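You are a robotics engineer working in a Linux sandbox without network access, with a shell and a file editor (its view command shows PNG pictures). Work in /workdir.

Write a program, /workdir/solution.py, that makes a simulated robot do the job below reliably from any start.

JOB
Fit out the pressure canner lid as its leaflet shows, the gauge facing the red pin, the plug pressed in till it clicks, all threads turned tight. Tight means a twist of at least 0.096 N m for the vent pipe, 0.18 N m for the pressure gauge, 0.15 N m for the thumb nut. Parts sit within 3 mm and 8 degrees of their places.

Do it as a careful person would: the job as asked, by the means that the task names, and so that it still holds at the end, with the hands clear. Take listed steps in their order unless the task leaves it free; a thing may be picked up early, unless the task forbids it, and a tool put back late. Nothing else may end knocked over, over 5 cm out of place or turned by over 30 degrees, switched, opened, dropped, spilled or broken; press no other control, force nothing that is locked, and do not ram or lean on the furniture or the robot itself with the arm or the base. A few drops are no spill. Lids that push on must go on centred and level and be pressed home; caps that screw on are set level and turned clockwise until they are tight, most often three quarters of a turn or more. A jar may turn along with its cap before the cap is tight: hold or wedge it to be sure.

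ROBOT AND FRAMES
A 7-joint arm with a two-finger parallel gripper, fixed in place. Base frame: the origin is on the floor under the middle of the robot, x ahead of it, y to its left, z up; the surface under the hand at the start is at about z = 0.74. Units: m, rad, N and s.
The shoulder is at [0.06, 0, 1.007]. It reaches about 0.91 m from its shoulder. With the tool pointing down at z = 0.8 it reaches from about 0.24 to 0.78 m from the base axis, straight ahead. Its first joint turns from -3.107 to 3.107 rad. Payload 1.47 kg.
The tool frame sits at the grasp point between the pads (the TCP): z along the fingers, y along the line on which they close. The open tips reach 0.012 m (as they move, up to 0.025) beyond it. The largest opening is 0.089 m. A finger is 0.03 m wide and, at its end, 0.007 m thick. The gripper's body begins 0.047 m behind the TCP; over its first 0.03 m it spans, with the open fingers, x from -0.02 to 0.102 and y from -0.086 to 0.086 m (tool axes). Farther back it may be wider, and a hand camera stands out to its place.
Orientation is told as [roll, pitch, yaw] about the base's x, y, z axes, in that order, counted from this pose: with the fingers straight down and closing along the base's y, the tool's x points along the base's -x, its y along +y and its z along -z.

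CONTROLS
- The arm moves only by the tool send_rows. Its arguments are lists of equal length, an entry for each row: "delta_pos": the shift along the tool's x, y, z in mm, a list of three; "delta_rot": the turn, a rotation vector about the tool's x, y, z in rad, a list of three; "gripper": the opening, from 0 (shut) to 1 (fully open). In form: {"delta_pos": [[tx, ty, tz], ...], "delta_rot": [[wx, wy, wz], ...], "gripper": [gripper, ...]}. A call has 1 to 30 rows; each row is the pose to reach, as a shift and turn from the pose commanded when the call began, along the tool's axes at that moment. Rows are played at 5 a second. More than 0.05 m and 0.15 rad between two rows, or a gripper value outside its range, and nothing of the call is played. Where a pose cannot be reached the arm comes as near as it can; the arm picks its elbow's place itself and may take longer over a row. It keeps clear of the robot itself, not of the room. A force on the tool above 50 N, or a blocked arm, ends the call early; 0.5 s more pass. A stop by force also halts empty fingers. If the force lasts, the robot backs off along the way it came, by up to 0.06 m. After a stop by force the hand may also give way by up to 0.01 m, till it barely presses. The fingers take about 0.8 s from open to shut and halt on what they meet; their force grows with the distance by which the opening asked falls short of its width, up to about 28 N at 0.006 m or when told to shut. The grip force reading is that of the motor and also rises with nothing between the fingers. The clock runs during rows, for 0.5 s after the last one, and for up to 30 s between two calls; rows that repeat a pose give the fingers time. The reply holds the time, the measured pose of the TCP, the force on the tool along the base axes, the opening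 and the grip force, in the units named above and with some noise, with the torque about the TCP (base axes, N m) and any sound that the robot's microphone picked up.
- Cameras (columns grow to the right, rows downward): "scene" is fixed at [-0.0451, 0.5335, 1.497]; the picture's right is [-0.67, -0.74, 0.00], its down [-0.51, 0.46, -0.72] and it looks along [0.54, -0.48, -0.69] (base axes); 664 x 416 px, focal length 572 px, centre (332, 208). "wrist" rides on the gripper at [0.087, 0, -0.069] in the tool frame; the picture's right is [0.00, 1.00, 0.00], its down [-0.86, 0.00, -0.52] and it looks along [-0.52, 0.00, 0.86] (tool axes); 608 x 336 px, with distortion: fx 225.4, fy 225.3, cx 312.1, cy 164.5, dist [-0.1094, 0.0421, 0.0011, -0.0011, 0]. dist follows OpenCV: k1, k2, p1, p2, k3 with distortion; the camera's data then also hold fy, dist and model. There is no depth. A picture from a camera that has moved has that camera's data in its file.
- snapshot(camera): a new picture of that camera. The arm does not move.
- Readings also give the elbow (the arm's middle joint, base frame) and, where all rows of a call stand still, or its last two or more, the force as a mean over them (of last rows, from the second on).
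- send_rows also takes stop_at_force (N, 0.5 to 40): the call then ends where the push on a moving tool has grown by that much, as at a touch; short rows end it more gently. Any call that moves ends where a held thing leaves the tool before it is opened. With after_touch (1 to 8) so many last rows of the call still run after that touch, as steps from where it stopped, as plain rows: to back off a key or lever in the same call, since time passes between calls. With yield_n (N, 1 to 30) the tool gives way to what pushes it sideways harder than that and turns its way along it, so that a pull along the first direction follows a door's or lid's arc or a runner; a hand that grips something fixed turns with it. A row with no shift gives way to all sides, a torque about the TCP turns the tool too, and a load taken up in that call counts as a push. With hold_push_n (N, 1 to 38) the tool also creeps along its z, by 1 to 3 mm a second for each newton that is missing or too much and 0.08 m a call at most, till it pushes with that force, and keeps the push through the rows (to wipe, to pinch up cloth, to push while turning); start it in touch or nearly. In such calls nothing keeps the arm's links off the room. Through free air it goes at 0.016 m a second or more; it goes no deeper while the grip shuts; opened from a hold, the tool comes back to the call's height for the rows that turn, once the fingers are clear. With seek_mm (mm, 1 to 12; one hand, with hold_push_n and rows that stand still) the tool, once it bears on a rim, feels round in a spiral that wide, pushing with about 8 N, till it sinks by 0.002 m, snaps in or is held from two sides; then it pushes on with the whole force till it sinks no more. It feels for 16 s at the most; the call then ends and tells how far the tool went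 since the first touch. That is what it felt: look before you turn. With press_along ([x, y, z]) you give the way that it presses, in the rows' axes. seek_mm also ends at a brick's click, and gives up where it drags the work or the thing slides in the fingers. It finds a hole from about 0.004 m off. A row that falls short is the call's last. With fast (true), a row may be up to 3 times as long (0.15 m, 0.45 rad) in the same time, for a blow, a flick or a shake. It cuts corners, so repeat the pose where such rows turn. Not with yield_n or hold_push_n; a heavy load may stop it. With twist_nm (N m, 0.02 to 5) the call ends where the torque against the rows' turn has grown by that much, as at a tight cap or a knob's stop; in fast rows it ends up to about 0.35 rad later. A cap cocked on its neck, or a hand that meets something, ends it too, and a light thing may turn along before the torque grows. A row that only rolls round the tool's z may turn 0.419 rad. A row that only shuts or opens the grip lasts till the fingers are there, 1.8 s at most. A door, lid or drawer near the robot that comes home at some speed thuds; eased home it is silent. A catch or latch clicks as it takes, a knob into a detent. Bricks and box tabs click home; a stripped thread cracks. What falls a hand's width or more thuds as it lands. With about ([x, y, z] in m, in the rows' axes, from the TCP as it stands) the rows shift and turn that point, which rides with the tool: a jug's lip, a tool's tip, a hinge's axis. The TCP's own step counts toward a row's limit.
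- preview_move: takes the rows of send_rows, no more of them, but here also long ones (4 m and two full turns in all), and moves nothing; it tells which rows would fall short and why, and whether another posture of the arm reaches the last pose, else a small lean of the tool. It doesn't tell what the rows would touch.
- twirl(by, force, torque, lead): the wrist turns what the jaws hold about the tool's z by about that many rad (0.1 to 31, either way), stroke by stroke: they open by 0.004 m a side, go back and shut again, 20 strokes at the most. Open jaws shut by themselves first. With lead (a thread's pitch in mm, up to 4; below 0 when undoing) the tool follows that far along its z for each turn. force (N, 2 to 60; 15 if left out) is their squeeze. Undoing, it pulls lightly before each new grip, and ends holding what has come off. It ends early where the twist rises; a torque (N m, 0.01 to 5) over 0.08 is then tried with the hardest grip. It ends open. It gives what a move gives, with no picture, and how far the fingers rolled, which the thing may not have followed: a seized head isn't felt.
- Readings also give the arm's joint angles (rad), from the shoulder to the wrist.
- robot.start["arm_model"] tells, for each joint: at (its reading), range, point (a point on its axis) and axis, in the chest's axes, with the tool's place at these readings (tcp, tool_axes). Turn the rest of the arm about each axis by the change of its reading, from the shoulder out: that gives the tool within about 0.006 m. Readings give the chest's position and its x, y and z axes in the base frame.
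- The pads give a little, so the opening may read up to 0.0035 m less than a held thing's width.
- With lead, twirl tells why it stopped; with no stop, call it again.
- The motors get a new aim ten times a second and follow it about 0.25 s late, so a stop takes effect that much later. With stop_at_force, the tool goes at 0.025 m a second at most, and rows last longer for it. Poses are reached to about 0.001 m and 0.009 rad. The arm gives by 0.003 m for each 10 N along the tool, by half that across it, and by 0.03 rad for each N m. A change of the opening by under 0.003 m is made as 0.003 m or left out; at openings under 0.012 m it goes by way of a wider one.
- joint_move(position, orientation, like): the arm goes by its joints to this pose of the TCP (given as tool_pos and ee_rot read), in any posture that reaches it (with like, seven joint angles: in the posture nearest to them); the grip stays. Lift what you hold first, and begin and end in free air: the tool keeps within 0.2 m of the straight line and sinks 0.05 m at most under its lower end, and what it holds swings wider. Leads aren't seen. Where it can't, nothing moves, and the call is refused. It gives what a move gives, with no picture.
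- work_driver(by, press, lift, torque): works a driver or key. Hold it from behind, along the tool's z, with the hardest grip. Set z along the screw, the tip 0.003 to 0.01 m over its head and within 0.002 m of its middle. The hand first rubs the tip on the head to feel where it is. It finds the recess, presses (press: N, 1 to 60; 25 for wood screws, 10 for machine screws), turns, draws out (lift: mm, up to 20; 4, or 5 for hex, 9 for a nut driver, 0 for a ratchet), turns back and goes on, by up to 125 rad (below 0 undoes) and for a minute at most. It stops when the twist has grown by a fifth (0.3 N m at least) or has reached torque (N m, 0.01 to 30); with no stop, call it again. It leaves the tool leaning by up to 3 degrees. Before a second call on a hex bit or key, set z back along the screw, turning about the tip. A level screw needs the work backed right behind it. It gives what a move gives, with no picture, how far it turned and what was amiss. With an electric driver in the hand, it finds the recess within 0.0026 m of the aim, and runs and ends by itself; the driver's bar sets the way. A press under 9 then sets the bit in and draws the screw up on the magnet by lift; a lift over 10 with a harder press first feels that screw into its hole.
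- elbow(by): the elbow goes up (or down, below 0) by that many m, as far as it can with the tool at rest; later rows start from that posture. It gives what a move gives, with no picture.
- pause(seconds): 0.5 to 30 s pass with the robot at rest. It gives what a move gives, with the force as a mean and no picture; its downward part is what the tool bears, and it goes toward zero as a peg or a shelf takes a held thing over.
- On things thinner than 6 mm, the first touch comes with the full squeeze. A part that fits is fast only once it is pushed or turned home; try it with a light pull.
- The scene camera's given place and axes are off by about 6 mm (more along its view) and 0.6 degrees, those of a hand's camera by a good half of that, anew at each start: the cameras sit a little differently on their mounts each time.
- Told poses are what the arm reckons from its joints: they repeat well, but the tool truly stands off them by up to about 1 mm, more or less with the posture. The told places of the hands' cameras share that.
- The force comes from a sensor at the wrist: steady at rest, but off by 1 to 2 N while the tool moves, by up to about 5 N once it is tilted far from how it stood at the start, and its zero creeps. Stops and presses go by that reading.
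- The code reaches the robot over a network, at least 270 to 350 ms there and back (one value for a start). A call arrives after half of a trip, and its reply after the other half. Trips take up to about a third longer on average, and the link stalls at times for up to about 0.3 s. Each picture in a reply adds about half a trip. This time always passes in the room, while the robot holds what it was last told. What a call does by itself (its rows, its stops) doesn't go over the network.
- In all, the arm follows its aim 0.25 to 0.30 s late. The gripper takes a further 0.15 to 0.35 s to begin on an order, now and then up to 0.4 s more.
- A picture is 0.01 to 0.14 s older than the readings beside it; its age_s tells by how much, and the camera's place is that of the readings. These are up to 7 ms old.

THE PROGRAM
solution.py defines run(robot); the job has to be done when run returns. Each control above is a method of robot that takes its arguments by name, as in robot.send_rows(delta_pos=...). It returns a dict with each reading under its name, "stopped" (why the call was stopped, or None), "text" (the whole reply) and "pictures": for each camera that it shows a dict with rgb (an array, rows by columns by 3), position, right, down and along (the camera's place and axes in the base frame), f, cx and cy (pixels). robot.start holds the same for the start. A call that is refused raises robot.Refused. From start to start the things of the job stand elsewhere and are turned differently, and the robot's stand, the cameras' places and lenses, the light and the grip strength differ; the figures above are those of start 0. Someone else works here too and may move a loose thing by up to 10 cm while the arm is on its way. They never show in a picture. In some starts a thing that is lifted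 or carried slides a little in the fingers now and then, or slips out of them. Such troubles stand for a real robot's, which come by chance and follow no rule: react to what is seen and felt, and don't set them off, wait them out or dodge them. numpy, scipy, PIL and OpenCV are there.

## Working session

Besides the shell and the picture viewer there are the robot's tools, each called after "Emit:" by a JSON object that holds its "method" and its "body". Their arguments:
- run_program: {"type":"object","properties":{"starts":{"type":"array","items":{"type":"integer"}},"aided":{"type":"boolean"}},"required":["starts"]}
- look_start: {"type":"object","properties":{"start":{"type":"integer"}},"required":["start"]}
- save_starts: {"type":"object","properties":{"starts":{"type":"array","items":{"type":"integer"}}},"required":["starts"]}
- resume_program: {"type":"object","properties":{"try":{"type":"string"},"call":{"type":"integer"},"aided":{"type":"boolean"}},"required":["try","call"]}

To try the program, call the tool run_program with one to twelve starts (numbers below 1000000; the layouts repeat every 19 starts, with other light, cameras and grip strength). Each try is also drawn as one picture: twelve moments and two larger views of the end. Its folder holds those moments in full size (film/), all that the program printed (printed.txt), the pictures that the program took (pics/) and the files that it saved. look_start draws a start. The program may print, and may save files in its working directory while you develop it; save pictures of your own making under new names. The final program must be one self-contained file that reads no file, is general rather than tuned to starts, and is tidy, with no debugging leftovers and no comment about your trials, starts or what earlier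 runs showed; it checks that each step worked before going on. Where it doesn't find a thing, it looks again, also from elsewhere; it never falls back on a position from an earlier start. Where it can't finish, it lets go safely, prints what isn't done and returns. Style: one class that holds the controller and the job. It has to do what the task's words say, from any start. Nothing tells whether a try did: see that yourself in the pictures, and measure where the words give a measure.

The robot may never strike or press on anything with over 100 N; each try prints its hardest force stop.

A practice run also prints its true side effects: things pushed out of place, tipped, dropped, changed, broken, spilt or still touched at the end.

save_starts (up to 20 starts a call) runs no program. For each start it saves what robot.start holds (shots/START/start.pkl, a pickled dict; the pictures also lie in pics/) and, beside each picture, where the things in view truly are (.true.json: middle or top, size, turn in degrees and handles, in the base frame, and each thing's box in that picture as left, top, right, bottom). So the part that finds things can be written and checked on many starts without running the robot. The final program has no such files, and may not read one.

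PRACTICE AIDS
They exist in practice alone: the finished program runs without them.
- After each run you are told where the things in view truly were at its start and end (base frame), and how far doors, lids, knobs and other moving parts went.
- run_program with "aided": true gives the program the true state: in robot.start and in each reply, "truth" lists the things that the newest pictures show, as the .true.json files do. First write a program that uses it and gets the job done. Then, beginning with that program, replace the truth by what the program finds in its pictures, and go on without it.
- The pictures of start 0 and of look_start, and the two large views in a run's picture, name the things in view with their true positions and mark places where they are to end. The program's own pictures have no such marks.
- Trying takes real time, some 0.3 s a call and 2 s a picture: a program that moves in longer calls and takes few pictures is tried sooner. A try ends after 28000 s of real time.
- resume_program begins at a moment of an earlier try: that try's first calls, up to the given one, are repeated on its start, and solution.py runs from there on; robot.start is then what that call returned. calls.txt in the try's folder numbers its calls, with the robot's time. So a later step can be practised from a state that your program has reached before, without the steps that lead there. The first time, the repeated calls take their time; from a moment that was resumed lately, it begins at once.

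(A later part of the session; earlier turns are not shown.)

```bash
cd /workdir && f(){ echo "=== $1"; grep -v 'twirl\|   lid \| plan \|send_rows z.*| *| *$' runs/049_start$1/log.txt | sed 's/ q .*//; s/deg//' | cut -c1-150; }; f 158
```

```text
=== 158
[36 t=59 p12] survey 59s mount -0.6 -1.3 0.5 clutter 9296
[46 t=89 p15] search handle 0.06 3 match 0.29 at 111.5 285.3 16.6 tilt 0 err 0.3 1.7 0.6 0
[55 t=112 p16] picked handle width 76.0 match 0.37
[58 t=115 p17] hold handle shift -0.1 -0.0 -0.2 at 0.0 0.3 101.8 tilt 0 err 1.0 0.7 0.8 1
[65 t=134 p17]    lowered: part at 0.3 -0.6 68.8 F 1.4 -2.0 1.1 aim 5: 0.38
Trying again: RELEASED ASKEW handle.
[74 t=148 p19]    on seat handle 2 match 0.31 off 0.8 h 5.6 True True at -0.7 -0.4 55.6 tilt 0 err 0.1 1.8 0.5 3
[74 t=148 p19] inspect handle 2 5.6 at -0.7 -0.4 55.6 tilt 0 err 0.1 1.8 0.5 3
[83 t=169 p20] picked handle width 76.0 match 0.11
[86 t=172 p21] hold handle shift 0.2 0.0 0.2 at -0.3 -0.3 102.5 tilt 1 err 0.4 -0.1 0.4 2
[89 t=178 p21]    lowered: part at -0.0 0.0 71.7 F -0.3 -0.1 -0.4 aim 1: 0.15
[96 t=193 p21]    lowered: part at 1.4 -0.3 72.4 F -0.3 0.1 0.0 aim 4: 0.10
[101 t=203 p21]    lowered: part at -1.4 -0.6 66.1 F -0.5 0.0 0.6 aim 2: 0.23
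[110 t=216 p23]    on seat handle 2 match 0.33 off 0.4 h 0.2 True True at -0.4 -0.2 50.2 tilt 0 err 0.7 1.0 0.1 0
[110 t=216 p23] inspect handle 2 0.2 at -0.4 -0.2 50.2 tilt 0 err 0.7 1.0 0.1 0
[110 t=216 p23] DONE handle at -0.4 -0.2 50.2 tilt 0 err 0.7 1.0 0.1 0 yaw -0.5 
[120 t=234 p26] search nut 0.06 3 match 0.52 at -149.3 285.7 6.9 tilt 0 err 0.5 1.8 0.2 0
Trying again: the nut seems to have moved.
[137 t=264 p30] search nut 0.06 3 match 0.00 NOT FOUND
[146 t=278 p33] search nut 0.16 3 match 0.38 at -71.0 293.9 6.7 tilt 180 err -0.3 2.0 -0.0 180 ******
[156 t=296 p36] search nut 0.06 3 match 0.49 at -70.7 293.7 7.2 tilt 0 err 0.1 1.8 0.5 0
[164 t=314 p37] picked nut width 23.7 match 0.39
[168 t=320 p38] hold nut shift 0.0 0.0 0.0 at -0.4 -2.0 92.3 tilt 0 err -0.3 2.2 1.1 0
[172 t=330 p38]    lowered: part at 0.7 0.3 74.3 F -0.1 -0.3 0.0 aim 2: 0.26
Trying again: RELEASED ASKEW nut.
[182 t=346 p40]    on seat nut 2 match 0.50 off 0.3 h 5.5 True True at -0.3 -0.0 78.1 tilt 0 err 0.6 1.4 0.1 0
[182 t=346 p40] inspect nut 2 5.5 at -0.3 -0.0 78.1 tilt 0 err 0.6 1.4 0.1 0
[209 t=608 p43]    on seat nut 2 match 0.42 off 0.4 h 0.4 True True at -0.4 -0.2 73.0 tilt 0 err 0.8 0.8 0.8 0
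[209 t=608 p43] inspect nut 2 0.4 at -0.4 -0.2 73.0 tilt 0 err 0.8 0.8 0.8 0
[209 t=608 p43] DONE nut at -0.4 -0.2 73.0 tilt 0 err 0.8 0.8 0.8 0 yaw 88.5 
[220 t=630 p46] search plug 0.06 3 match 0.52 at 120.1 -188.5 9.7 tilt 0 err 0.6 1.1 0.0 0
[228 t=649 p47] picked plug width 19.2 match 0.67
[232 t=654 p48] hold plug shift -0.1 -0.0 -0.1 at -37.4 65.9 69.6 tilt 0 err 0.9 1.0 -0.5 0
[236 t=665 p48]    lowered: part at -38.2 65.2 42.8 F -0.6 -0.5 1.1 aim 2: 0.28
Trying again: RELEASED ASKEW plug.
[246 t=682 p50]    on seat plug 2 match 0.56 off 3.5 h 2.4 False True at -37.1 69.2 48.9 tilt 0 err 1.1 2.4 -0.9 22 ******
[252 t=690 p52]    on seat plug 4 match 0.53 off 3.4 h 2.8 False True at -37.3 69.1 49.3 tilt 0 err 0.9 2.3 -0.7 22 ******
[252 t=690 p52] inspect plug 4 2.8 at -37.3 69.1 49.3 tilt 0 err 0.9 2.3 -0.7 22 ******
[261 t=711 p53] picked plug width 21.1 match 0.33
[264 t=714 p54] hold plug shift -0.1 -0.1 -0.1 at -38.6 65.7 70.8 tilt 1 err 0.5 1.9 -0.2 21 ******
[267 t=721 p54]    lowered: part at -37.5 66.3 43.6 F -0.6 0.5 0.2 aim 1: 0.21
   [270] t=728 send_rows z 71.5 w 19.6 F 0.2 0.1 0.1 M [-0.02, 0.0, 0.0] | stopped in row 5: the force on the tool passed its limit at  |  
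[283 t=756 p55]    lowered short by 3.7
   [286] t=764 send_rows z 80.4 w 0.0 F -7.4 -3.6 23.5 M [-0.11, 0.16, 0.02] |  | snap 
[295 t=780 p57]    on seat plug 2 match 0.64 off 0.4 h -0.1 True True at -38.3 65.9 46.4 tilt 0 err 0.4 1.2 -0.5 0
[295 t=780 p57] inspect plug 2 -0.1 at -38.3 65.9 46.4 tilt 0 err 0.4 1.2 -0.5 0
[295 t=780 p57] DONE plug at -38.3 65.9 46.4 tilt 0 err 0.4 1.2 -0.5 0 yaw 14.9 
[304 t=794 p60] search pin 0.06 3 match 0.63 at -170.2 -99.6 10.9 tilt 0 err 0.2 1.0 0.0 0
[312 t=813 p61] picked pin width 14.8 match 0.68
[315 t=816 p62] hold pin shift -0.0 -0.0 -0.0 at -70.5 -1.0 70.5 tilt 0 err 0.5 2.1 0.6 0
[320 t=829 p62]    lowered: part at -70.0 0.8 42.4 F -0.1 0.3 0.1 aim 3: 0.26
Trying again: RELEASED ASKEW pin.
[330 t=846 p64]    on seat pin 2 match 0.67 off 0.2 h -0.3 True True at -70.0 0.2 45.7 tilt 0 err 0.1 1.3 -0.1 0
[330 t=846 p64] inspect pin 2 -0.3 at -70.0 0.2 45.7 tilt 0 err 0.1 1.3 -0.1 0
[336 t=855 p66]    on seat pin 2 match 0.70 off 0.5 h -0.0 True True at -69.6 0.3 46.0 tilt 0 err 0.5 1.2 0.1 0
[336 t=855 p66] inspect pin 2 -0.0 at -69.6 0.3 46.0 tilt 0 err 0.5 1.2 0.1 0
[336 t=855 p66] DONE pin at -69.6 0.3 46.0 tilt 0 err 0.5 1.2 0.1 0 yaw 75.0 
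[345 t=872 p69] search vent pipe 0.06 3 match 0.44 at 4.3 -142.0 10.6 tilt 90 err 1.1 1.5 0.8 0
[354 t=894 p70] picked vent pipe width 9.9 match 0.53
[359 t=906 p70]    lowered: part at -166.8 110.9 10.7 F 0.1 0.0 0.0 
[371 t=926 p73] search vent pipe 0.06 3 match 0.40 at -165.5 91.2 10.6 tilt 90 err 0.0 2.4 0.8 0
[379 t=944 p74] picked vent pipe width 6.9 match 0.52
[383 t=951 p75] hold vent pipe shift 0.0 0.0 0.0 at -38.3 -65.9 80.2 tilt 1 err 0.2 1.2 -0.5 0
[389 t=966 p75]    lowered: part at -38.2 -65.8 45.5 F -0.3 1.0 0.3 aim 4: 0.22
Trying again: RELEASED ASKEW vent pipe.
[400 t=984 p77]    on seat vent pipe 2 match 0.02 off 0.2 h 3.9 False True at -31.8 -69.5 63.5 tilt 20 err 49.4 70.9 53.7 70 ******
[406 t=992 p79]    on seat vent pipe 4 match 0.04 off 2.2 h 1.8 False True at -32.1 -74.2 60.8 tilt 25 err 49.2 66.3 50.7 65 ******
[406 t=992 p79] inspect vent pipe ABSENT
[415 t=1010 p82] search vent pipe 0.16 3 match 0.38 at -81.0 -138.4 10.9 tilt 90 err 0.6 1.9 0.8 0
[424 t=1026 p85] search vent pipe 0.06 3 match 0.39 at -81.1 -138.7 10.9 tilt 90 err 0.5 1.5 0.8 0
[432 t=1047 p86] picked vent pipe width 7.1 match 0.31
   [434] REFUSED joint_move it found no way there; nothing moved
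[438 t=1055 p87] hold vent pipe shift 0.0 0.0 0.0 at -37.6 -65.3 80.8 tilt 0 err -1.4 -1.0 -0.1 1
[445 t=1072 p87]    lowered: part at -37.0 -66.2 45.6 F 1.6 1.0 -0.1 aim 5: 0.41
[446 t=1073 p87]    lowered: part at -37.1 -66.3 45.6 F 1.4 1.1 0.1 
[450 t=1081 p87]    engages False 3 F 1.7 0.9 -0.7
[458 t=1098 p87]    lowered: part at -35.4 -65.8 47.3 F 1.6 0.6 0.0 aim 5: 0.23
[459 t=1100 p87]    lowered: part at -35.5 -65.9 47.3 F 1.6 0.6 0.3 
[463 t=1107 p87]    engages False 3 F 1.5 1.2 -0.6
[471 t=1124 p87]    lowered: part at -40.4 -65.6 47.4 F 1.6 1.0 -0.2 aim 5: 0.37
[472 t=1125 p87]    lowered: part at -40.5 -65.7 47.3 F 1.6 0.9 -0.1 
[476 t=1133 p87]    engages False 3 F 1.6 1.1 -0.7
[482 t=1144 p87]    lowered: part at -36.6 -63.7 47.5 F 1.2 0.8 0.1 aim 3: 0.23
[483 t=1146 p87]    lowered: part at -36.7 -63.7 47.5 F 1.5 0.6 -0.1 
[487 t=1154 p87]    engages False 3 F 1.8 1.1 -0.9
[491 t=1160 p87]    lowered: part at -39.8 -67.6 45.4 F 1.2 0.9 -0.2 aim 1: 0.07
[492 t=1162 p87]    lowered: part at -39.7 -67.6 45.4 F 1.5 0.8 0.2 
[494 t=1166 p87]    engages True 1 F 1.3 0.2 -4.4
[520 t=1328 p90]    on seat vent pipe 2 match 0.35 off 0.2 h -1.3 True True at -38.2 -65.9 59.6 tilt 0 err 0.2 1.7 -1.2 0
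[520 t=1328 p90] inspect vent pipe 2 -1.3 at -38.2 -65.9 59.6 tilt 0 err 0.2 1.7 -1.2 0
[520 t=1328 p90] DONE vent pipe at -38.2 -65.9 59.6 tilt 0 err 0.2 1.7 -1.2 0 yaw 39.8 
[529 t=1347 p93] search regulator 0.06 3 match 0.36 at -9.8 200.0 20.0 tilt 0 err 0.2 1.8 0.0 0
[535 t=1362 p94]    lowered short by 1.2
[537 t=1366 p94] picked regulator width 18.1 match 0.61
[541 t=1371 p95] hold regulator shift -0.1 0.0 -0.1 at -38.4 -66.3 115.1 tilt 0 err 1.0 0.3 -0.8 0
[544 t=1380 p95]    lowered: part at -37.0 -66.8 78.4 F 0.8 -2.0 2.7 aim 1: 0.03
Trying again: RELEASED ASKEW regulator.
[554 t=1397 p97]    on seat regulator 2 match 0.43 off 1.2 h 16.3 False True at -44.5 -65.1 94.8 tilt 22 err 1.0 1.8 -0.1 1
[560 t=1406 p99]    on seat regulator 4 match 0.41 off 1.2 h 16.2 False True at -44.4 -65.1 94.6 tilt 23 err 0.9 1.7 -0.1 0
[560 t=1406 p99] inspect regulator 4 16.2 at -44.4 -65.1 94.6 tilt 23 err 0.9 1.7 -0.1 0
[569 t=1430 p100] picked regulator width 18.1 match 0.16
[572 t=1433 p101] hold regulator shift 0.0 -0.1 0.0 at -38.0 -66.1 116.6 tilt 0 err 0.4 0.7 0.9 2
[577 t=1446 p101]    lowered: part at -38.2 -66.6 60.1 F 0.9 -2.4 0.6 aim 2: 0.11
[586 t=1460 p103]    on seat regulator 2 match 0.53 off 0.3 h 0.3 True True at -38.5 -65.4 80.3 tilt 0 err 1.2 1.5 0.5 0
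[586 t=1460 p103] inspect regulator 2 0.3 at -38.5 -65.4 80.3 tilt 0 err 1.2 1.5 0.5 0
[586 t=1460 p103] DONE regulator at -38.5 -65.4 80.3 tilt 0 err 1.2 1.5 0.5 0 yaw -0.1 
[595 t=1478 p106] search first ring 0.06 3 match 0.64 at 51.8 191.2 4.3 tilt 0 err 0.5 1.6 0.0 0
[603 t=1497 p107] picked first ring width 37.7 match 0.65
[606 t=1502 p108] hold first ring shift -0.1 -0.0 -0.1 at -38.3 -66.3 118.5 tilt 0 err 0.4 -0.4 0.7 0
[612 t=1517 p108]    lowered: part at -38.4 -65.6 96.3 F 0.1 0.0 -0.2 aim 4: 0.24
Trying again: RELEASED ASKEW first ring.
[620 t=1534 p109]    lowered short by 36.1
[621 t=1535 p109] probe first ring 32.1
Trying again: the fingers missed the first ring.
[635 t=1565 p111]    lowered short by 18.0
[636 t=1567 p111] probe first ring 14.0
Trying again: the fingers missed the first ring.
[651 t=1596 p113]    lowered short by 29.1
[652 t=1598 p113] probe first ring 25.1
Trying again: the fingers missed the first ring.
Trying again: the lid wasn't where it had been.
Trying again: the lid wasn't where it had been.
Trying again: the lid wasn't where it had been.
Trying again: the first ring is out of reach.
Trying again: the first ring is out of reach.
Trying again: the first ring is out of reach.
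Stopped, as the first ring couldn't be fitted. Not done: first ring, second ring, washer, gauge.
```

```bash
cd /workdir && f(){ echo "=== $1"; grep -v 'twirl\|   lid \| plan \|send_rows z.*| *| *$\|lowered: \| hold ' runs/049_start$1/log.txt | sed 's/ q .*//; s/deg//' | cut -c1-130; }; f 169; f 160
```

```text
=== 169
[36 t=54 p12] survey 57s mount 0.9 -3.9 -8.7 clutter 6410
[48 t=89 p15] search handle 0.06 3 match 0.32 at 158.1 273.6 16.9 tilt 0 err -0.7 0.6 0.9 0
[56 t=105 p16] picked handle width 76.0 match 0.50
Trying again: RELEASED ASKEW handle.
[76 t=142 p19]    on seat handle 2 match 0.07 off 2.6 h 32.4 False True at -8.8 -2.1 78.9 tilt 38
[82 t=150 p21]    on seat handle 4 match 0.06 off 0.5 h 38.4 True True at -0.4 0.2 88.4 tilt 0
[82 t=150 p21] inspect handle ABSENT
[91 t=165 p24] search handle 0.16 3 match 0.06 NOT FOUND
[121 t=207 p34] search handle 0.42 10 match 0.20 NOT FOUND
[151 t=253 p44] search handle 0.42 10 match 0.22 at -46.3 1.4 50.0 tilt 180
[160 t=273 p47] search handle 0.06 3 match 0.21 at -46.2 1.4 50.2 tilt 180
[169 t=299 p48] picked handle width 76.0 match 0.44
[187 t=335 p51] search handle 0.06 3 match 0.28 at 76.1 236.9 11.1 tilt 90 err 0.1 1.1 0.6 0
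[195 t=360 p52] picked handle width 76.0 match 0.44
   [198] t=367 send_rows z 66.4 w 60.4 F -0.1 0.2 0.0 M [0.03, -0.01, 0.02] | stopped in row 4: the held thing left the tool; the 
Trying again: the handle slipped out of the fingers.
[210 t=387 p55] search handle 0.16 3 match 0.36 at 70.7 177.4 16.6 tilt 180
[219 t=403 p58] search handle 0.06 3 match 0.33 at 70.9 177.0 16.5 tilt 180
[228 t=428 p59] picked handle width 22.0 match 0.34
[245 t=458 p62] search handle 0.06 3 match 0.36 at 105.3 195.2 16.6 tilt 180 err -0.6 0.5 1.1 0
[254 t=481 p63] picked handle width 76.0 match 0.46
[271 t=513 p66] search handle 0.06 3 match 0.31 at -105.3 255.0 11.1 tilt 90 err -0.3 0.3 0.7 0
[279 t=535 p67] picked handle width 76.0 match 0.38
[297 t=569 p70] search handle 0.06 3 match 0.35 at 72.3 231.8 15.8 tilt 0 err -0.7 1.0 0.3 0
[303 t=584 p71]    lowered short by 0.9
[305 t=588 p71] picked handle width 76.0 match 0.49
[323 t=620 p74]    on seat handle 2 match 0.35 off 0.8 h 0.4 True True at -0.7 0.3 50.4 tilt 0 err 0.2 0.8 0.4 0
[323 t=620 p74] inspect handle 2 0.4 at -0.7 0.3 50.4 tilt 0 err 0.2 0.8 0.4 0
[323 t=620 p74] DONE handle at -0.7 0.3 50.4 tilt 0 err 0.2 0.8 0.4 0 yaw -0.0 
[332 t=637 p77] search nut 0.06 3 match 0.54 at -147.8 173.4 7.2 tilt 0 err -0.9 1.0 0.5 0
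[340 t=654 p78] picked nut width 23.6 match 0.67
Trying again: RELEASED ASKEW nut.
[358 t=686 p81]    on seat nut 2 match 0.47 off 0.2 h 6.2 True True at -0.1 -0.1 78.8 tilt 0 err -0.3 0.4 1.0 0
[358 t=686 p81] inspect nut 2 6.2 at -0.1 -0.1 78.8 tilt 0 err -0.3 0.4 1.0 0
[383 t=888 p84]    on seat nut 2 match 0.60 off 0.6 h 0.3 True True at -0.3 -0.4 72.9 tilt 0 err -0.8 0.8 0.9 0
[383 t=888 p84] inspect nut 2 0.3 at -0.3 -0.4 72.9 tilt 0 err -0.8 0.8 0.9 0
[383 t=888 p84] DONE nut at -0.3 -0.4 72.9 tilt 0 err -0.8 0.8 0.9 0 yaw 1.3 
[392 t=902 p87] search plug 0.06 3 match 0.73 at -173.0 -99.2 9.4 tilt 0 err -0.5 0.0 0.0 0
[400 t=921 p88] picked plug width 19.2 match 0.84
Trying again: RELEASED ASKEW plug.
[418 t=951 p91]    on seat plug 2 match 0.63 off 3.3 h 2.7 False True at -41.0 67.1 49.2 tilt 0 err -1.4 0.8 -0.9 19 ******
[424 t=959 p93]    on seat plug 4 match 0.61 off 3.1 h 2.6 False True at -40.9 66.9 49.1 tilt 0 err -1.4 0.9 -0.7 19 ******
[424 t=959 p93] inspect plug 4 2.6 at -40.9 66.9 49.1 tilt 0 err -1.4 0.9 -0.7 19 ******
[433 t=980 p94] picked plug width 20.0 match 0.29
   [442] t=997 send_rows z 72.9 w 20.0 F -12.7 -0.5 27.2 M [-0.04, 0.23, 0.01] |  | snap 
[452 t=1013 p97]    on seat plug 2 match 0.72 off 0.3 h -0.1 True True at -38.3 65.9 46.4 tilt 0 err 0.0 0.6 -0.4 0
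[452 t=1013 p97] inspect plug 2 -0.1 at -38.3 65.9 46.4 tilt 0 err 0.0 0.6 -0.4 0
[452 t=1013 p97] DONE plug at -38.3 65.9 46.4 tilt 0 err 0.0 0.6 -0.4 0 yaw 0.1 
[461 t=1030 p100] search pin 0.06 3 match 0.64 at -23.4 -152.3 11.1 tilt 0 err -0.3 0.3 0.3 0
[469 t=1050 p101] picked pin width 14.9 match 0.76
Trying again: RELEASED ASKEW pin.
[487 t=1080 p104]    on seat pin 2 match 0.78 off 0.8 h 0.2 True True at -70.1 -0.8 46.2 tilt 0 err -0.0 -0.1 0.3 0
[487 t=1080 p104] inspect pin 2 0.2 at -70.1 -0.8 46.2 tilt 0 err -0.0 -0.1 0.3 0
[493 t=1090 p106]    on seat pin 2 match 0.76 off 0.4 h 0.0 True True at -70.2 -0.4 46.0 tilt 0 err 0.1 0.0 -0.1 0
[493 t=1090 p106] inspect pin 2 0.0 at -70.2 -0.4 46.0 tilt 0 err 0.1 0.0 -0.1 0
[493 t=1090 p106] DONE pin at -70.2 -0.4 46.0 tilt 0 err 0.1 0.0 -0.1 0 yaw -89.9 
[502 t=1104 p109] search vent pipe 0.06 3 match 0.43 at 3.0 -254.0 10.9 tilt 90 err -0.1 0.5 0.8 0
[510 t=1126 p110] picked vent pipe width 22.0 match 0.59
[527 t=1156 p113] search vent pipe 0.06 3 match 0.56 at -135.3 151.0 10.9 tilt 90 err 0.2 1.3 0.8 0
[535 t=1174 p114] picked vent pipe width 6.8 match 0.59
   [537] REFUSED joint_move it found no way there; nothing moved
Trying again: RELEASED ASKEW vent pipe.
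[559 t=1219 p117]    on seat vent pipe 2 match 0.09 off 3.3 h 1.8 False True at -37.2 -47.0 55.7 tilt 48 err -0.3 -16.9 11.6 42 **
[565 t=1227 p119]    on seat vent pipe 4 match 0.07 off 4.5 h 1.6 False True at -36.4 -46.6 56.0 tilt 46 err 0.4 -16.4 12.0 44 ***
[565 t=1227 p119] inspect vent pipe ABSENT
[574 t=1241 p122] search vent pipe 0.16 3 match 0.30 at -36.6 -30.3 44.8 tilt 90 err 0.2 -0.1 0.7 0
[583 t=1257 p125] search vent pipe 0.06 3 match 0.36 at -36.6 -29.9 44.8 tilt 90 err 0.2 0.3 0.7 0
[592 t=1278 p126] picked vent pipe width 6.8 match 0.58
[608 t=1306 p129] search vent pipe 0.06 3 match 0.52 at -150.5 -119.4 10.8 tilt 90 err -0.9 0.1 0.8 0
[616 t=1325 p130] picked vent pipe width 6.8 match 0.66
[628 t=1346 p131]    engages False 3 F -0.4 0.2 -0.2
[641 t=1372 p131]    engages False 3 F -0.2 0.4 -0.1
[652 t=1392 p131]    engages False 3 F -0.2 0.5 0.0
[663 t=1412 p131]    engages False 3 F 0.0 0.8 -0.2
[674 t=1433 p131]    engages True 1 F -2.1 -1.3 -2.2
[700 t=1592 p134]    on seat vent pipe 2 match 0.44 off 1.0 h 0.7 True True at -37.9 -66.8 61.6 tilt 0 err -0.7 0.3 0.3 0
[700 t=1592 p134] inspect vent pipe 2 0.7 at -37.9 -66.8 61.6 tilt 0 err -0.7 0.3 0.3 0
[700 t=1592 p134] DONE vent pipe at -37.9 -66.8 61.6 tilt 0 err -0.7 0.3 0.3 0 yaw 101.0 
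[709 t=1609 p137] search regulator 0.06 3 match 0.40 at -6.9 263.4 20.7 tilt 0 err -0.6 0.9 0.3 0
[717 t=1628 p138] picked regulator width 18.0 match 0.62
Trying again: RELEASED ASKEW regulator.
[735 t=1658 p141]    on seat regulator 2 match 0.40 off 2.4 h 15.3 False True at -37.0 -61.5 94.1 tilt 20 err -0.4 0.7 0.6 0
[741 t=1667 p143]    on seat regulator 4 match 0.39 off 2.3 h 15.5 False True at -36.9 -61.4 94.3 tilt 20 err -0.3 0.8 0.9 0
[741 t=1667 p143] inspect regulator 4 15.5 at -36.9 -61.4 94.3 tilt 20 err -0.3 0.8 0.9 0
[750 t=1692 p144] picked regulator width 17.6 match 0.11
[766 t=1718 p147]    on seat regulator 2 match 0.59 off 1.5 h 0.5 True True at -38.1 -66.8 80.5 tilt 0 err -0.2 0.9 0.3 0
[766 t=1718 p147] inspect regulator 2 0.5 at -38.1 -66.8 80.5 tilt 0 err -0.2 0.9 0.3 0
[766 t=1718 p147] DONE regulator at -38.1 -66.8 80.5 tilt 0 err -0.2 0.9 0.3 0 yaw 73.9 
[775 t=1732 p150] search first ring 0.06 3 match 0.53 at -180.5 38.6 4.7 tilt 0 err -0.0 0.3 0.0 0
[783 t=1751 p151] picked first ring width 37.2 match 0.50
Trying again: RELEASED ASKEW first ring.
[801 t=1785 p153]    lowered short by 4.8
[802 t=1787 p153] probe first ring 0.8
[802 t=1787 p153] DONE first ring  yaw 73.7 
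[812 t=1804 p156] search second ring 0.06 3 match 0.47 at 27.0 170.8 4.8 tilt 0 err 0.2 1.2 0.1 0
[820 t=1822 p157] picked second ring width 37.2 match 0.70
Trying again: the lid wasn't where it had been.
[957 t=2065 p163] search second ring 0.06 3 match 0.59 at 25.6 148.6 4.6 tilt 0 err -0.4 1.2 0.1 0
[965 t=2083 p164] picked second ring width 36.9 match 0.69
   [967] t=2086 joint_move z 112.8 w 15.9 F -0.4 -4.5 0.7 M [0.52, -0.07, -0.02] | the held thing left the tool; the commanded pos
Trying again: the second ring slipped out of the fingers.
[979 t=2108 p167] search second ring 0.16 3 match 0.15 NOT FOUND
[1009 t=2144 p177] search second ring 0.42 10 match 0.17 NOT FOUND
[1039 t=2186 p187] search second ring 0.42 10 match 0.12 NOT FOUND
[1069 t=2229 p197] search second ring 0.42 10 match 0.21 at 24.2 136.7 4.5 tilt 0 err -0.2 0.7 -0.0 0
[1078 t=2250 p200] search second ring 0.06 3 match 0.15 at 24.0 136.8 4.5 tilt 1 err -0.3 0.9 0.0 1
[1086 t=2269 p201] picked second ring width 37.2 match 0.70
   [1087] t=2270 send_rows z 95.3 w 26.8 F -0.2 0.3 0.1 M [0.0, -0.03, -0.01] | stopped in row 3: the held thing left the tool; th
Trying again: the second ring slipped out of the fingers.
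[1099 t=2289 p204] search second ring 0.16 3 match 0.17 NOT FOUND
[1129 t=2330 p214] search second ring 0.42 10 match 0.18 NOT FOUND
[1159 t=2374 p224] search second ring 0.42 10 match 0.22 at 24.6 136.9 4.3 tilt 1 err -0.7 0.9 -0.2 1
[1168 t=2396 p227] search second ring 0.06 3 match 0.16 at 24.8 137.0 4.6 tilt 1 err -0.5 1.1 0.1 1
[1176 t=2415 p228] picked second ring width 38.0 match 0.69
Trying again: the lid wasn't where it had been.
[1201 t=2461 p233] search second ring 0.06 3 match 0.09 NOT FOUND
[1210 t=2475 p236] search second ring 0.16 3 match 0.20 NOT FOUND
[1240 t=2511 p246] search second ring 0.42 10 match 0.11 NOT FOUND
[1270 t=2553 p256] search second ring 0.42 10 match 0.15 NOT FOUND
[1300 t=2597 p266] search second ring 0.42 10 match 0.17 NOT FOUND
Stopped too many pictures
=== 160
[36 t=48 p12] survey 51s mount 4.4 2.8 -1.3 clutter 8345
     plug at -183.7 -78.5 9.9 tilt 90 err 0.2 1.3 0.4 90 ******
[45 t=73 p15] search handle 0.06 3 match 0.31 at 57.7 232.0 16.6 tilt 0 err 0.9 -0.3 0.6 0
[53 t=92 p16] picked handle width 76.0 match 0.42
Trying again: RELEASED ASKEW handle.
[73 t=127 p19]    on seat handle 2 match 0.32 off 0.4 h 0.6 True True at -0.3 -0.2 50.6 tilt 0 err 0.7 0.5 0.3 0
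[73 t=127 p19] inspect handle 2 0.6 at -0.3 -0.2 50.6 tilt 0 err 0.7 0.5 0.3 0
[79 t=136 p21]    on seat handle 2 match 0.33 off 0.3 h 0.5 True True at -0.2 -0.2 50.5 tilt 0 err 0.8 0.3 0.3 0
[79 t=136 p21] inspect handle 2 0.5 at -0.2 -0.2 50.5 tilt 0 err 0.8 0.3 0.3 0
[79 t=136 p21] DONE handle at -0.2 -0.2 50.5 tilt 0 err 0.8 0.3 0.3 0 yaw -0.3 
[88 t=153 p24] search nut 0.06 3 match 0.55 at 2.8 200.9 7.4 tilt 0 err 0.9 -0.1 0.7 0
[96 t=171 p25] picked nut width 23.6 match 0.57
Trying again: RELEASED ASKEW nut.
[114 t=200 p28]    on seat nut 2 match 0.48 off 0.4 h 5.3 True True at -0.4 -0.0 77.9 tilt 0 err 0.6 0.5 -0.4 0
[114 t=200 p28] inspect nut 2 5.3 at -0.4 -0.0 77.9 tilt 0 err 0.6 0.5 -0.4 0
[141 t=475 p31]    on seat nut 2 match 0.51 off 0.3 h 0.4 True True at -0.2 0.1 73.0 tilt 0 err 1.2 0.1 0.9 0
[141 t=475 p31] inspect nut 2 0.4 at -0.2 0.1 73.0 tilt 0 err 1.2 0.1 0.9 0
[141 t=475 p31] DONE nut at -0.2 0.1 73.0 tilt 0 err 1.2 0.1 0.9 0 yaw -14.8 
[150 t=492 p34] search plug 0.06 3 match 0.71 at -183.9 -78.8 9.8 tilt 0 err 0.7 0.7 0.3 0
[158 t=510 p35] picked plug width 19.2 match 0.79
Trying again: RELEASED ASKEW plug.
[175 t=538 p38]    on seat plug 2 match 0.56 off 0.3 h 1.4 True True at -37.7 65.7 47.9 tilt 0 err 1.2 0.3 -0.3 0
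[175 t=538 p38] inspect plug 2 1.4 at -37.7 65.7 47.9 tilt 0 err 1.2 0.3 -0.3 0
[181 t=552 p39]    lowered short by 1.7
   [183] t=558 send_rows z 79.8 w 0.0 F -5.7 -6.6 17.8 M [-0.2, 0.09, 0.01] |  | snap 
[192 t=572 p41]    on seat plug 2 match 0.58 off 0.0 h 0.2 True True at -38.0 65.8 46.7 tilt 0 err 1.0 0.0 -0.1 0
[192 t=572 p41] inspect plug 2 0.2 at -38.0 65.8 46.7 tilt 0 err 1.0 0.0 -0.1 0
[192 t=572 p41] DONE plug at -38.0 65.8 46.7 tilt 0 err 1.0 0.0 -0.1 0 yaw 0.2 
[202 t=592 p44] search pin 0.06 3 match 0.67 at 101.9 -155.3 10.8 tilt 0 err 1.1 -0.5 0.0 0
[210 t=612 p45] picked pin width 14.8 match 0.71
Trying again: RELEASED ASKEW pin.
[227 t=641 p48]    on seat pin 2 match 0.64 off 0.7 h 0.2 True True at -69.8 -0.6 46.2 tilt 0 err 1.2 0.5 0.2 0
[227 t=641 p48] inspect pin 2 0.2 at -69.8 -0.6 46.2 tilt 0 err 1.2 0.5 0.2 0
[233 t=650 p50]    on seat pin 2 match 0.64 off 0.6 h 0.2 True True at -69.5 -0.4 46.2 tilt 0 err 1.4 0.4 0.1 0
[233 t=650 p50] inspect pin 2 0.2 at -69.5 -0.4 46.2 tilt 0 err 1.4 0.4 0.1 0
[233 t=650 p50] DONE pin at -69.5 -0.4 46.2 tilt 0 err 1.4 0.4 0.1 0 yaw -89.4 
[242 t=665 p53] search vent pipe 0.06 3 match 0.38 at -103.0 -258.1 10.9 tilt 90 err 0.4 -0.3 0.8 0
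[248 t=681 p54]    lowered short by 0.8
[250 t=684 p54] picked vent pipe width 10.0 match 0.41
[267 t=716 p57] search vent pipe 0.06 3 match 0.43 at -148.9 -104.8 10.9 tilt 90 err 1.2 -0.4 0.8 0
[275 t=737 p58] picked vent pipe width 6.8 match 0.58
Trying again: RELEASED ASKEW vent pipe.
[296 t=777 p61]    on seat vent pipe 2 match 0.07 off 3.6 h 4.3 False True at -34.2 -49.1 58.2 tilt 48 err 4.0 -17.8 14.0 42 *****
[302 t=785 p63]    on seat vent pipe 4 match 0.07 off 7.9 h -2.0 False True at -27.4 -48.6 50.6 tilt 53 err 8.2 -12.4 6.5 37 *****
[302 t=785 p63] inspect vent pipe ABSENT
[311 t=799 p66] search vent pipe 0.16 3 match 0.32 at -24.2 -34.5 44.8 tilt 90 err 0.5 -0.2 0.6 0
[320 t=816 p69] search vent pipe 0.06 3 match 0.34 at -24.0 -34.5 44.8 tilt 90 err 0.7 -0.0 0.6 0
[328 t=837 p70] picked vent pipe width 10.0 match 0.33
[345 t=871 p73] search vent pipe 0.06 3 match 0.43 at -5.2 195.8 10.9 tilt 90 err 1.3 0.2 0.8 0
[353 t=889 p74] picked vent pipe width 6.8 match 0.55
[364 t=911 p75]    engages True 1 F 1.7 -1.8 -0.4
[390 t=1070 p78]    on seat vent pipe 2 match 0.41 off 0.7 h -2.0 True True at -37.9 -66.5 58.9 tilt 0 err 0.5 -0.3 -1.9 0
[390 t=1070 p78] inspect vent pipe 2 -2.0 at -37.9 -66.5 58.9 tilt 0 err 0.5 -0.3 -1.9 0
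[390 t=1070 p78] DONE vent pipe at -37.9 -66.5 58.9 tilt 0 err 0.5 -0.3 -1.9 0 yaw 97.9 
[399 t=1086 p81] search regulator 0.06 3 match 0.51 at -172.5 242.1 20.3 tilt 0 err 1.1 0.3 0.3 0
[407 t=1105 p82] picked regulator width 17.6 match 0.57
Trying again: RELEASED ASKEW regulator.
[424 t=1134 p85]    on seat regulator 2 match 0.40 off 1.1 h 14.6 False True at -41.8 -62.8 93.7 tilt 17 err 1.3 0.3 0.6 1
[430 t=1144 p87]    on seat regulator 4 match 0.40 off 1.2 h 14.6 False True at -41.9 -63.0 93.7 tilt 17 err 1.5 0.2 0.5 1
[430 t=1144 p87] inspect regulator 4 14.6 at -41.9 -63.0 93.7 tilt 17 err 1.5 0.2 0.5 1
[439 t=1167 p88] picked regulator width 18.0 match 0.14
[459 t=1204 p91]    on seat regulator 2 match 0.56 off 0.3 h 0.5 True True at -37.6 -65.7 80.5 tilt 0 err 0.8 0.2 0.1 0
[459 t=1204 p91] inspect regulator 2 0.5 at -37.6 -65.7 80.5 tilt 0 err 0.8 0.2 0.1 0
[459 t=1204 p91] DONE regulator at -37.6 -65.7 80.5 tilt 0 err 0.8 0.2 0.1 0 yaw -60.2 
[469 t=1223 p94] search first ring 0.06 3 match 0.61 at 124.1 172.6 4.8 tilt 0 err 0.9 0.4 0.0 0
[478 t=1245 p95] picked first ring width 37.6 match 0.72
Trying again: RELEASED ASKEW first ring.
[495 t=1281 p97]    lowered short by 3.9
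[496 t=1283 p97] probe first ring -0.1
[496 t=1283 p97] DONE first ring  yaw 149.5 
[507 t=1300 p100] search second ring 0.06 3 match 0.43 at 21.2 251.9 5.3 tilt 0 err 0.7 0.2 0.4 0
[516 t=1314 p103] search second ring 0.06 3 match 0.67 at 21.6 252.1 4.8 tilt 0 err 0.9 0.6 0.0 0
[524 t=1331 p104] picked second ring width 37.6 match 0.74
[542 t=1365 p105] DONE second ring  yaw 60.0 
[553 t=1384 p108] search washer 0.06 3 match 0.74 at -130.5 169.0 17.1 tilt 0 err 0.6 0.3 0.8 0
[561 t=1402 p109] picked washer width 24.0 match 0.72
Trying again: RELEASED ASKEW washer.
[581 t=1442 p111]    lowered short by 3.8
[582 t=1444 p111] probe washer -0.2
[582 t=1444 p111] DONE washer  yaw -59.1 
[593 t=1461 p114] search gauge 0.06 3 match 0.47 at -58.5 -180.8 28.5 tilt 90 err 1.3 -0.4 0.2 0
[602 t=1491 p115] picked gauge width 52.0 match 0.62
[620 t=1524 p118] search gauge 0.06 3 match 0.32 at -131.8 -146.3 35.0 tilt 0 err 0.5 -0.7 0.1 0
   print 0.0376
[634 t=1554 p121] picked gauge width 20.0 match 0.39
Trying again: the lid wasn't where it had been.
[661 t=1600 p126] search gauge 0.06 3 match 0.11 NOT FOUND
[670 t=1616 p129] search gauge 0.16 3 match 0.19 NOT FOUND
[700 t=1653 p139] search gauge 0.42 10 match 0.15 NOT FOUND
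[730 t=1696 p149] search gauge 0.42 10 match 0.17 NOT FOUND
[760 t=1739 p159] search gauge 0.42 10 match 0.54 at 175.0 156.3 34.5 tilt 0 err 43.3 520.5 24.5 90 ******
[769 t=1758 p162] search gauge 0.06 3 match 0.17 at 144.2 151.9 36.2 tilt 10 err 18.7 486.7 26.2 80 ******
[778 t=1771 p165] search gauge 0.06 3 match 0.35 at 144.3 152.3 35.8 tilt 10 err 18.3 487.2 25.8 80 ******
   print -0.0097
Trying again: there is no way to take the gauge.
[797 t=1812 p170] search gauge 0.06 3 match 0.27 at 156.4 154.4 36.0 tilt 6 err 27.7 500.8 26.0 84 ******
   print 0.0014
Trying again: there is no way to take the gauge.
[814 t=1836 p175] search gauge 0.06 3 match 0.23 at 156.5 154.8 33.8 tilt 6 err 27.5 501.3 23.8 84 ******
   print 0.0013
Trying again: there is no way to take the gauge.
[831 t=1862 p180] search gauge 0.06 3 match 0.23 at 156.6 155.1 33.5 tilt 6 err 27.3 501.6 23.5 84 ******
   print 0.0016
Trying again: there is no way to take the gauge.
[848 t=1887 p185] search gauge 0.06 3 match 0.17 NOT FOUND
[858 t=1907 p188] search gauge 0.16 3 match 0.04 NOT FOUND
[888 t=1948 p198] search gauge 0.42 10 match 0.18 NOT FOUND
[918 t=1990 p208] search gauge 0.42 10 match 0.17 NOT FOUND
[948 t=2036 p218] search gauge 0.42 10 match 0.15 NOT FOUND
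Stopped too many pictures
```

```bash
cd /workdir && g(){ echo "=== $1"; awk -v p="$2" '$0~p{f=1} f' runs/049_start$1/log.txt | grep -v ' plan ' | head -$3 | cut -c1-140; }; g 169 'DONE regulator' 62; g 160 'DONE regulator' 48; g 158 'DONE regulator' 40
```

```text
=== 169
[766 t=1718 p147] DONE regulator at -38.1 -66.8 80.5 tilt 0 err -0.2 0.9 0.3 0deg yaw 73.9 
[775 t=1732 p150] search first ring 0.06 3 match 0.53 at -180.5 38.6 4.7 tilt 0 err -0.0 0.3 0.0 0deg
[783 t=1751 p151] picked first ring width 37.2 match 0.50
[787 t=1756 p152] hold first ring shift 0.1 -0.0 0.0 at -38.2 -65.5 118.9 tilt 0 err -0.3 0.2 0.7 0deg
[787 t=1756 p152]    lid 1 match 0.46 0.3 -1.6 0.0 0.37
[792 t=1769 p152]    lowered: part at -37.5 -64.4 96.4 F -0.1 0.3 -0.3 aim 3: 0.27
Trying again: RELEASED ASKEW first ring.
[801 t=1785 p153]    lowered short by 4.8
[802 t=1787 p153] probe first ring 0.8
[802 t=1787 p153] DONE first ring  yaw 73.7 
[812 t=1804 p156] search second ring 0.06 3 match 0.47 at 27.0 170.8 4.8 tilt 0 err 0.2 1.2 0.1 0deg
[820 t=1822 p157] picked second ring width 37.2 match 0.70
[824 t=1827 p158] hold second ring shift -0.1 -0.1 -0.1 at -36.9 -61.5 118.5 tilt 1 err -0.0 0.7 0.4 0deg
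[824 t=1827 p158]    lid 1 match 0.30 0.5 4.4 0.0 -2.48
[828 t=1836 p158]    lowered: part at -33.8 -53.8 100.5 F -0.3 0.4 0.8 aim 2: 0.29
[833 t=1845 p158]    lowered: part at -32.9 -53.8 100.6 F -0.3 0.4 0.8 aim 2: 0.18
[838 t=1854 p158]    lowered: part at -35.2 -53.9 100.4 F 0.0 0.2 0.9 aim 2: 0.11
[842 t=1860 p158]    lowered: part at -33.7 -52.9 100.4 F -0.9 0.2 1.0 aim 1: 0.28
[847 t=1869 p158]    lowered: part at -34.6 -54.4 100.7 F -0.5 0.3 1.0 aim 2: 0.25
[851 t=1876 p158]    lowered: part at -33.9 -53.0 100.7 F -0.3 0.2 0.8 aim 1: 0.25
[856 t=1884 p158]    lowered: part at -33.3 -54.7 100.2 F -0.7 0.4 1.0 aim 2: 0.22
[861 t=1893 p158]    lowered: part at -32.3 -53.1 100.5 F -0.6 0.5 1.0 aim 2: 0.10
[865 t=1900 p158]    lowered: part at -35.1 -54.5 100.4 F -0.3 0.3 0.8 aim 1: 0.05
[870 t=1908 p158]    lowered: part at -34.2 -52.1 100.3 F 0.1 0.3 0.8 aim 2: 0.28
[876 t=1920 p158]    lowered: part at -34.0 -55.2 100.2 F -0.4 0.6 1.1 aim 3: 0.19
[880 t=1926 p158]    lowered: part at -35.3 -53.0 100.1 F -0.6 0.5 1.0 aim 1: 0.21
[887 t=1940 p158]    lowered: part at -31.8 -54.1 100.4 F -0.3 0.3 0.7 aim 4: 0.29
[893 t=1952 p158]    lowered: part at -31.7 -53.9 100.5 F -0.5 0.4 1.1 aim 3: 0.10
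[901 t=1968 p158]    lowered: part at -35.3 -53.3 100.2 F -0.3 0.5 0.8 aim 5: 0.67
[906 t=1977 p158]    lowered: part at -33.2 -52.0 100.4 F 0.0 0.4 0.9 aim 2: 0.15
[912 t=1988 p158]    lowered: part at -34.9 -55.4 100.4 F -0.6 0.4 1.2 aim 3: 0.25
[918 t=1999 p158]    lowered: part at -34.5 -52.3 102.2 F -0.5 0.5 0.7 aim 3: 0.27
[922 t=2005 p158]    lowered: part at -34.5 -53.4 102.3 F -0.3 0.4 0.9 aim 1: 0.24
[928 t=2016 p158]    lowered: part at -32.4 -55.3 102.2 F -0.4 0.3 0.9 aim 3: 0.25
[934 t=2028 p158]    lowered: part at -35.3 -54.0 102.3 F -0.3 0.2 0.9 aim 3: 0.25
[937 t=2030 p159] hold second ring shift 0.1 -0.0 1.5 at -35.9 -53.8 117.6 tilt 0 err 0.4 0.3 1.4 1deg
Trying again: the lid wasn't where it had been.
[945 t=2047 p160]    lowered: part at 26.2 149.1 4.2 F -0.3 0.4 0.6 
[957 t=2065 p163] search second ring 0.06 3 match 0.59 at 25.6 148.6 4.6 tilt 0 err -0.4 1.2 0.1 0deg
[965 t=2083 p164] picked second ring width 36.9 match 0.69
   [967] t=2086 joint_move z 112.8 w 15.9 F -0.4 -4.5 0.7 M [0.52, -0.07, -0.02] | the held thing left the tool; the commanded pose is now t
Trying again: the second ring slipped out of the fingers.
[979 t=2108 p167] search second ring 0.16 3 match 0.15 NOT FOUND
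[1009 t=2144 p177] search second ring 0.42 10 match 0.17 NOT FOUND
[1039 t=2186 p187] search second ring 0.42 10 match 0.12 NOT FOUND
[1069 t=2229 p197] search second ring 0.42 10 match 0.21 at 24.2 136.7 4.5 tilt 0 err -0.2 0.7 -0.0 0deg
[1078 t=2250 p200] search second ring 0.06 3 match 0.15 at 24.0 136.8 4.5 tilt 1 err -0.3 0.9 0.0 1deg
[1086 t=2269 p201] picked second ring width 37.2 match 0.70
   [1087] t=2270 send_rows z 95.3 w 26.8 F -0.2 0.3 0.1 M [0.0, -0.03, -0.01] | stopped in row 3: the held thing left the tool; the commande
Trying again: the second ring slipped out of the fingers.
[1099 t=2289 p204] search second ring 0.16 3 match 0.17 NOT FOUND
[1129 t=2330 p214] search second ring 0.42 10 match 0.18 NOT FOUND
[1159 t=2374 p224] search second ring 0.42 10 match 0.22 at 24.6 136.9 4.3 tilt 1 err -0.7 0.9 -0.2 1deg
[1168 t=2396 p227] search second ring 0.06 3 match 0.16 at 24.8 137.0 4.6 tilt 1 err -0.5 1.1 0.1 1deg
[1176 t=2415 p228] picked second ring width 38.0 match 0.69
[1180 t=2421 p229] hold second ring shift -0.1 -0.1 -0.1 at -30.1 -44.1 118.3 tilt 0 err 1.0 0.2 0.3 1deg
Trying again: the lid wasn't where it had been.
[1189 t=2440 p230]    lowered: part at 22.1 111.6 0.6 F -0.2 0.6 0.6 
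[1201 t=2461 p233] search second ring 0.06 3 match 0.09 NOT FOUND
[1210 t=2475 p236] search second ring 0.16 3 match 0.20 NOT FOUND
[1240 t=2511 p246] search second ring 0.42 10 match 0.11 NOT FOUND
[1270 t=2553 p256] search second ring 0.42 10 match 0.15 NOT FOUND
=== 160
[459 t=1204 p91] DONE regulator at -37.6 -65.7 80.5 tilt 0 err 0.8 0.2 0.1 0deg yaw -60.2 
[469 t=1223 p94] search first ring 0.06 3 match 0.61 at 124.1 172.6 4.8 tilt 0 err 0.9 0.4 0.0 0deg
[478 t=1245 p95] picked first ring width 37.6 match 0.72
[481 t=1250 p96] hold first ring shift 0.2 0.2 0.3 at -37.7 -66.0 119.4 tilt 0 err 2.0 0.0 1.0 0deg
[486 t=1263 p96]    lowered: part at -37.5 -65.5 95.7 F 0.5 0.3 1.3 aim 3: 0.03
Trying again: RELEASED ASKEW first ring.
[495 t=1281 p97]    lowered short by 3.9
[496 t=1283 p97] probe first ring -0.1
[496 t=1283 p97] DONE first ring  yaw 149.5 
[507 t=1300 p100] search second ring 0.06 3 match 0.43 at 21.2 251.9 5.3 tilt 0 err 0.7 0.2 0.4 0deg
[516 t=1314 p103] search second ring 0.06 3 match 0.67 at 21.6 252.1 4.8 tilt 0 err 0.9 0.6 0.0 0deg
[524 t=1331 p104] picked second ring width 37.6 match 0.74
[528 t=1335 p105] hold second ring shift -0.1 0.2 -0.1 at -37.8 -65.5 118.2 tilt 0 err 0.2 -0.2 -0.1 1deg
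[535 t=1351 p105]    lowered: part at -36.3 -63.8 97.4 F 0.7 -0.1 0.8 aim 5: 0.12
[540 t=1362 p105]    lowered: part at -36.6 -64.4 75.4 F 0.3 -0.4 1.0 aim 1: 0.11
[542 t=1365 p105] DONE second ring  yaw 60.0 
[553 t=1384 p108] search washer 0.06 3 match 0.74 at -130.5 169.0 17.1 tilt 0 err 0.6 0.3 0.8 0deg
[561 t=1402 p109] picked washer width 24.0 match 0.72
[565 t=1407 p110] hold washer shift -0.0 0.0 -0.0 at 63.5 0.2 71.2 tilt 0 err 1.0 -0.4 -0.2 0deg
[565 t=1407 p110]    lid 1 match 0.36 1.6 -0.9 0.0 -0.98
[572 t=1425 p110]    lowered: part at 61.3 -0.2 53.7 F 1.2 0.5 1.7 aim 5: 0.27
Trying again: RELEASED ASKEW washer.
[579 t=1437 p111]    lid 1 match 0.21 4.6 3.0 0.0 -0.97
[581 t=1442 p111]    lowered short by 3.8
[582 t=1444 p111] probe washer -0.2
[582 t=1444 p111] DONE washer  yaw -59.1 
[593 t=1461 p114] search gauge 0.06 3 match 0.47 at -58.5 -180.8 28.5 tilt 90 err 1.3 -0.4 0.2 0deg
[602 t=1491 p115] picked gauge width 52.0 match 0.62
[607 t=1504 p115]    lowered: part at -131.7 -145.3 -0.2 F 0.2 0.3 1.3 
[620 t=1524 p118] search gauge 0.06 3 match 0.32 at -131.8 -146.3 35.0 tilt 0 err 0.5 -0.7 0.1 0deg
   print 0.0376
[634 t=1554 p121] picked gauge width 20.0 match 0.39
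[638 t=1560 p122] hold gauge shift -0.0 0.0 0.0 at 48.8 -1.2 103.7 tilt 0 err 0.9 -0.5 -0.7 0deg
Trying again: the lid wasn't where it had been.
[647 t=1579 p123]    lowered: part at -105.9 -73.4 0.3 F 0.7 0.3 1.4 
[661 t=1600 p126] search gauge 0.06 3 match 0.11 NOT FOUND
[670 t=1616 p129] search gauge 0.16 3 match 0.19 NOT FOUND
[700 t=1653 p139] search gauge 0.42 10 match 0.15 NOT FOUND
[730 t=1696 p149] search gauge 0.42 10 match 0.17 NOT FOUND
[760 t=1739 p159] search gauge 0.42 10 match 0.54 at 175.0 156.3 34.5 tilt 0 err 43.3 520.5 24.5 90deg ******
[769 t=1758 p162] search gauge 0.06 3 match 0.17 at 144.2 151.9 36.2 tilt 10 err 18.7 486.7 26.2 80deg ******
[778 t=1771 p165] search gauge 0.06 3 match 0.35 at 144.3 152.3 35.8 tilt 10 err 18.3 487.2 25.8 80deg ******
   print -0.0097
Trying again: there is no way to take the gauge.
[797 t=1812 p170] search gauge 0.06 3 match 0.27 at 156.4 154.4 36.0 tilt 6 err 27.7 500.8 26.0 84deg ******
   print 0.0014
Trying again: there is no way to take the gauge.
[814 t=1836 p175] search gauge 0.06 3 match 0.23 at 156.5 154.8 33.8 tilt 6 err 27.5 501.3 23.8 84deg ******
=== 158
[586 t=1460 p103] DONE regulator at -38.5 -65.4 80.3 tilt 0 err 1.2 1.5 0.5 0deg yaw -0.1 
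[595 t=1478 p106] search first ring 0.06 3 match 0.64 at 51.8 191.2 4.3 tilt 0 err 0.5 1.6 0.0 0deg
[603 t=1497 p107] picked first ring width 37.7 match 0.65
[606 t=1502 p108] hold first ring shift -0.1 -0.0 -0.1 at -38.3 -66.3 118.5 tilt 0 err 0.4 -0.4 0.7 0deg
[606 t=1502 p108]    lid 1 match 0.50 -0.7 -0.3 0.0 0.21
[612 t=1517 p108]    lowered: part at -38.4 -65.6 96.3 F 0.1 0.0 -0.2 aim 4: 0.24
Trying again: RELEASED ASKEW first ring.
[620 t=1534 p109]    lowered short by 36.1
[621 t=1535 p109] probe first ring 32.1
Trying again: the fingers missed the first ring.
[634 t=1561 p111]    lid 1 match 0.32 -4.2 -3.9 0.0 1.04
[635 t=1565 p111]    lowered short by 18.0
[636 t=1567 p111] probe first ring 14.0
Trying again: the fingers missed the first ring.
[650 t=1592 p113]    lid 1 match 0.22 -4.7 -1.5 0.0 1.20
[651 t=1596 p113]    lowered short by 29.1
[652 t=1598 p113] probe first ring 25.1
Trying again: the fingers missed the first ring.
Trying again: the lid wasn't where it had been.
Trying again: the lid wasn't where it had been.
Trying again: the lid wasn't where it had been.
Trying again: the first ring is out of reach.
Trying again: the first ring is out of reach.
Trying again: the first ring is out of reach.
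Stopped, as the first ring couldn't be fitted. Not done: first ring, second ring, washer, gauge.
```

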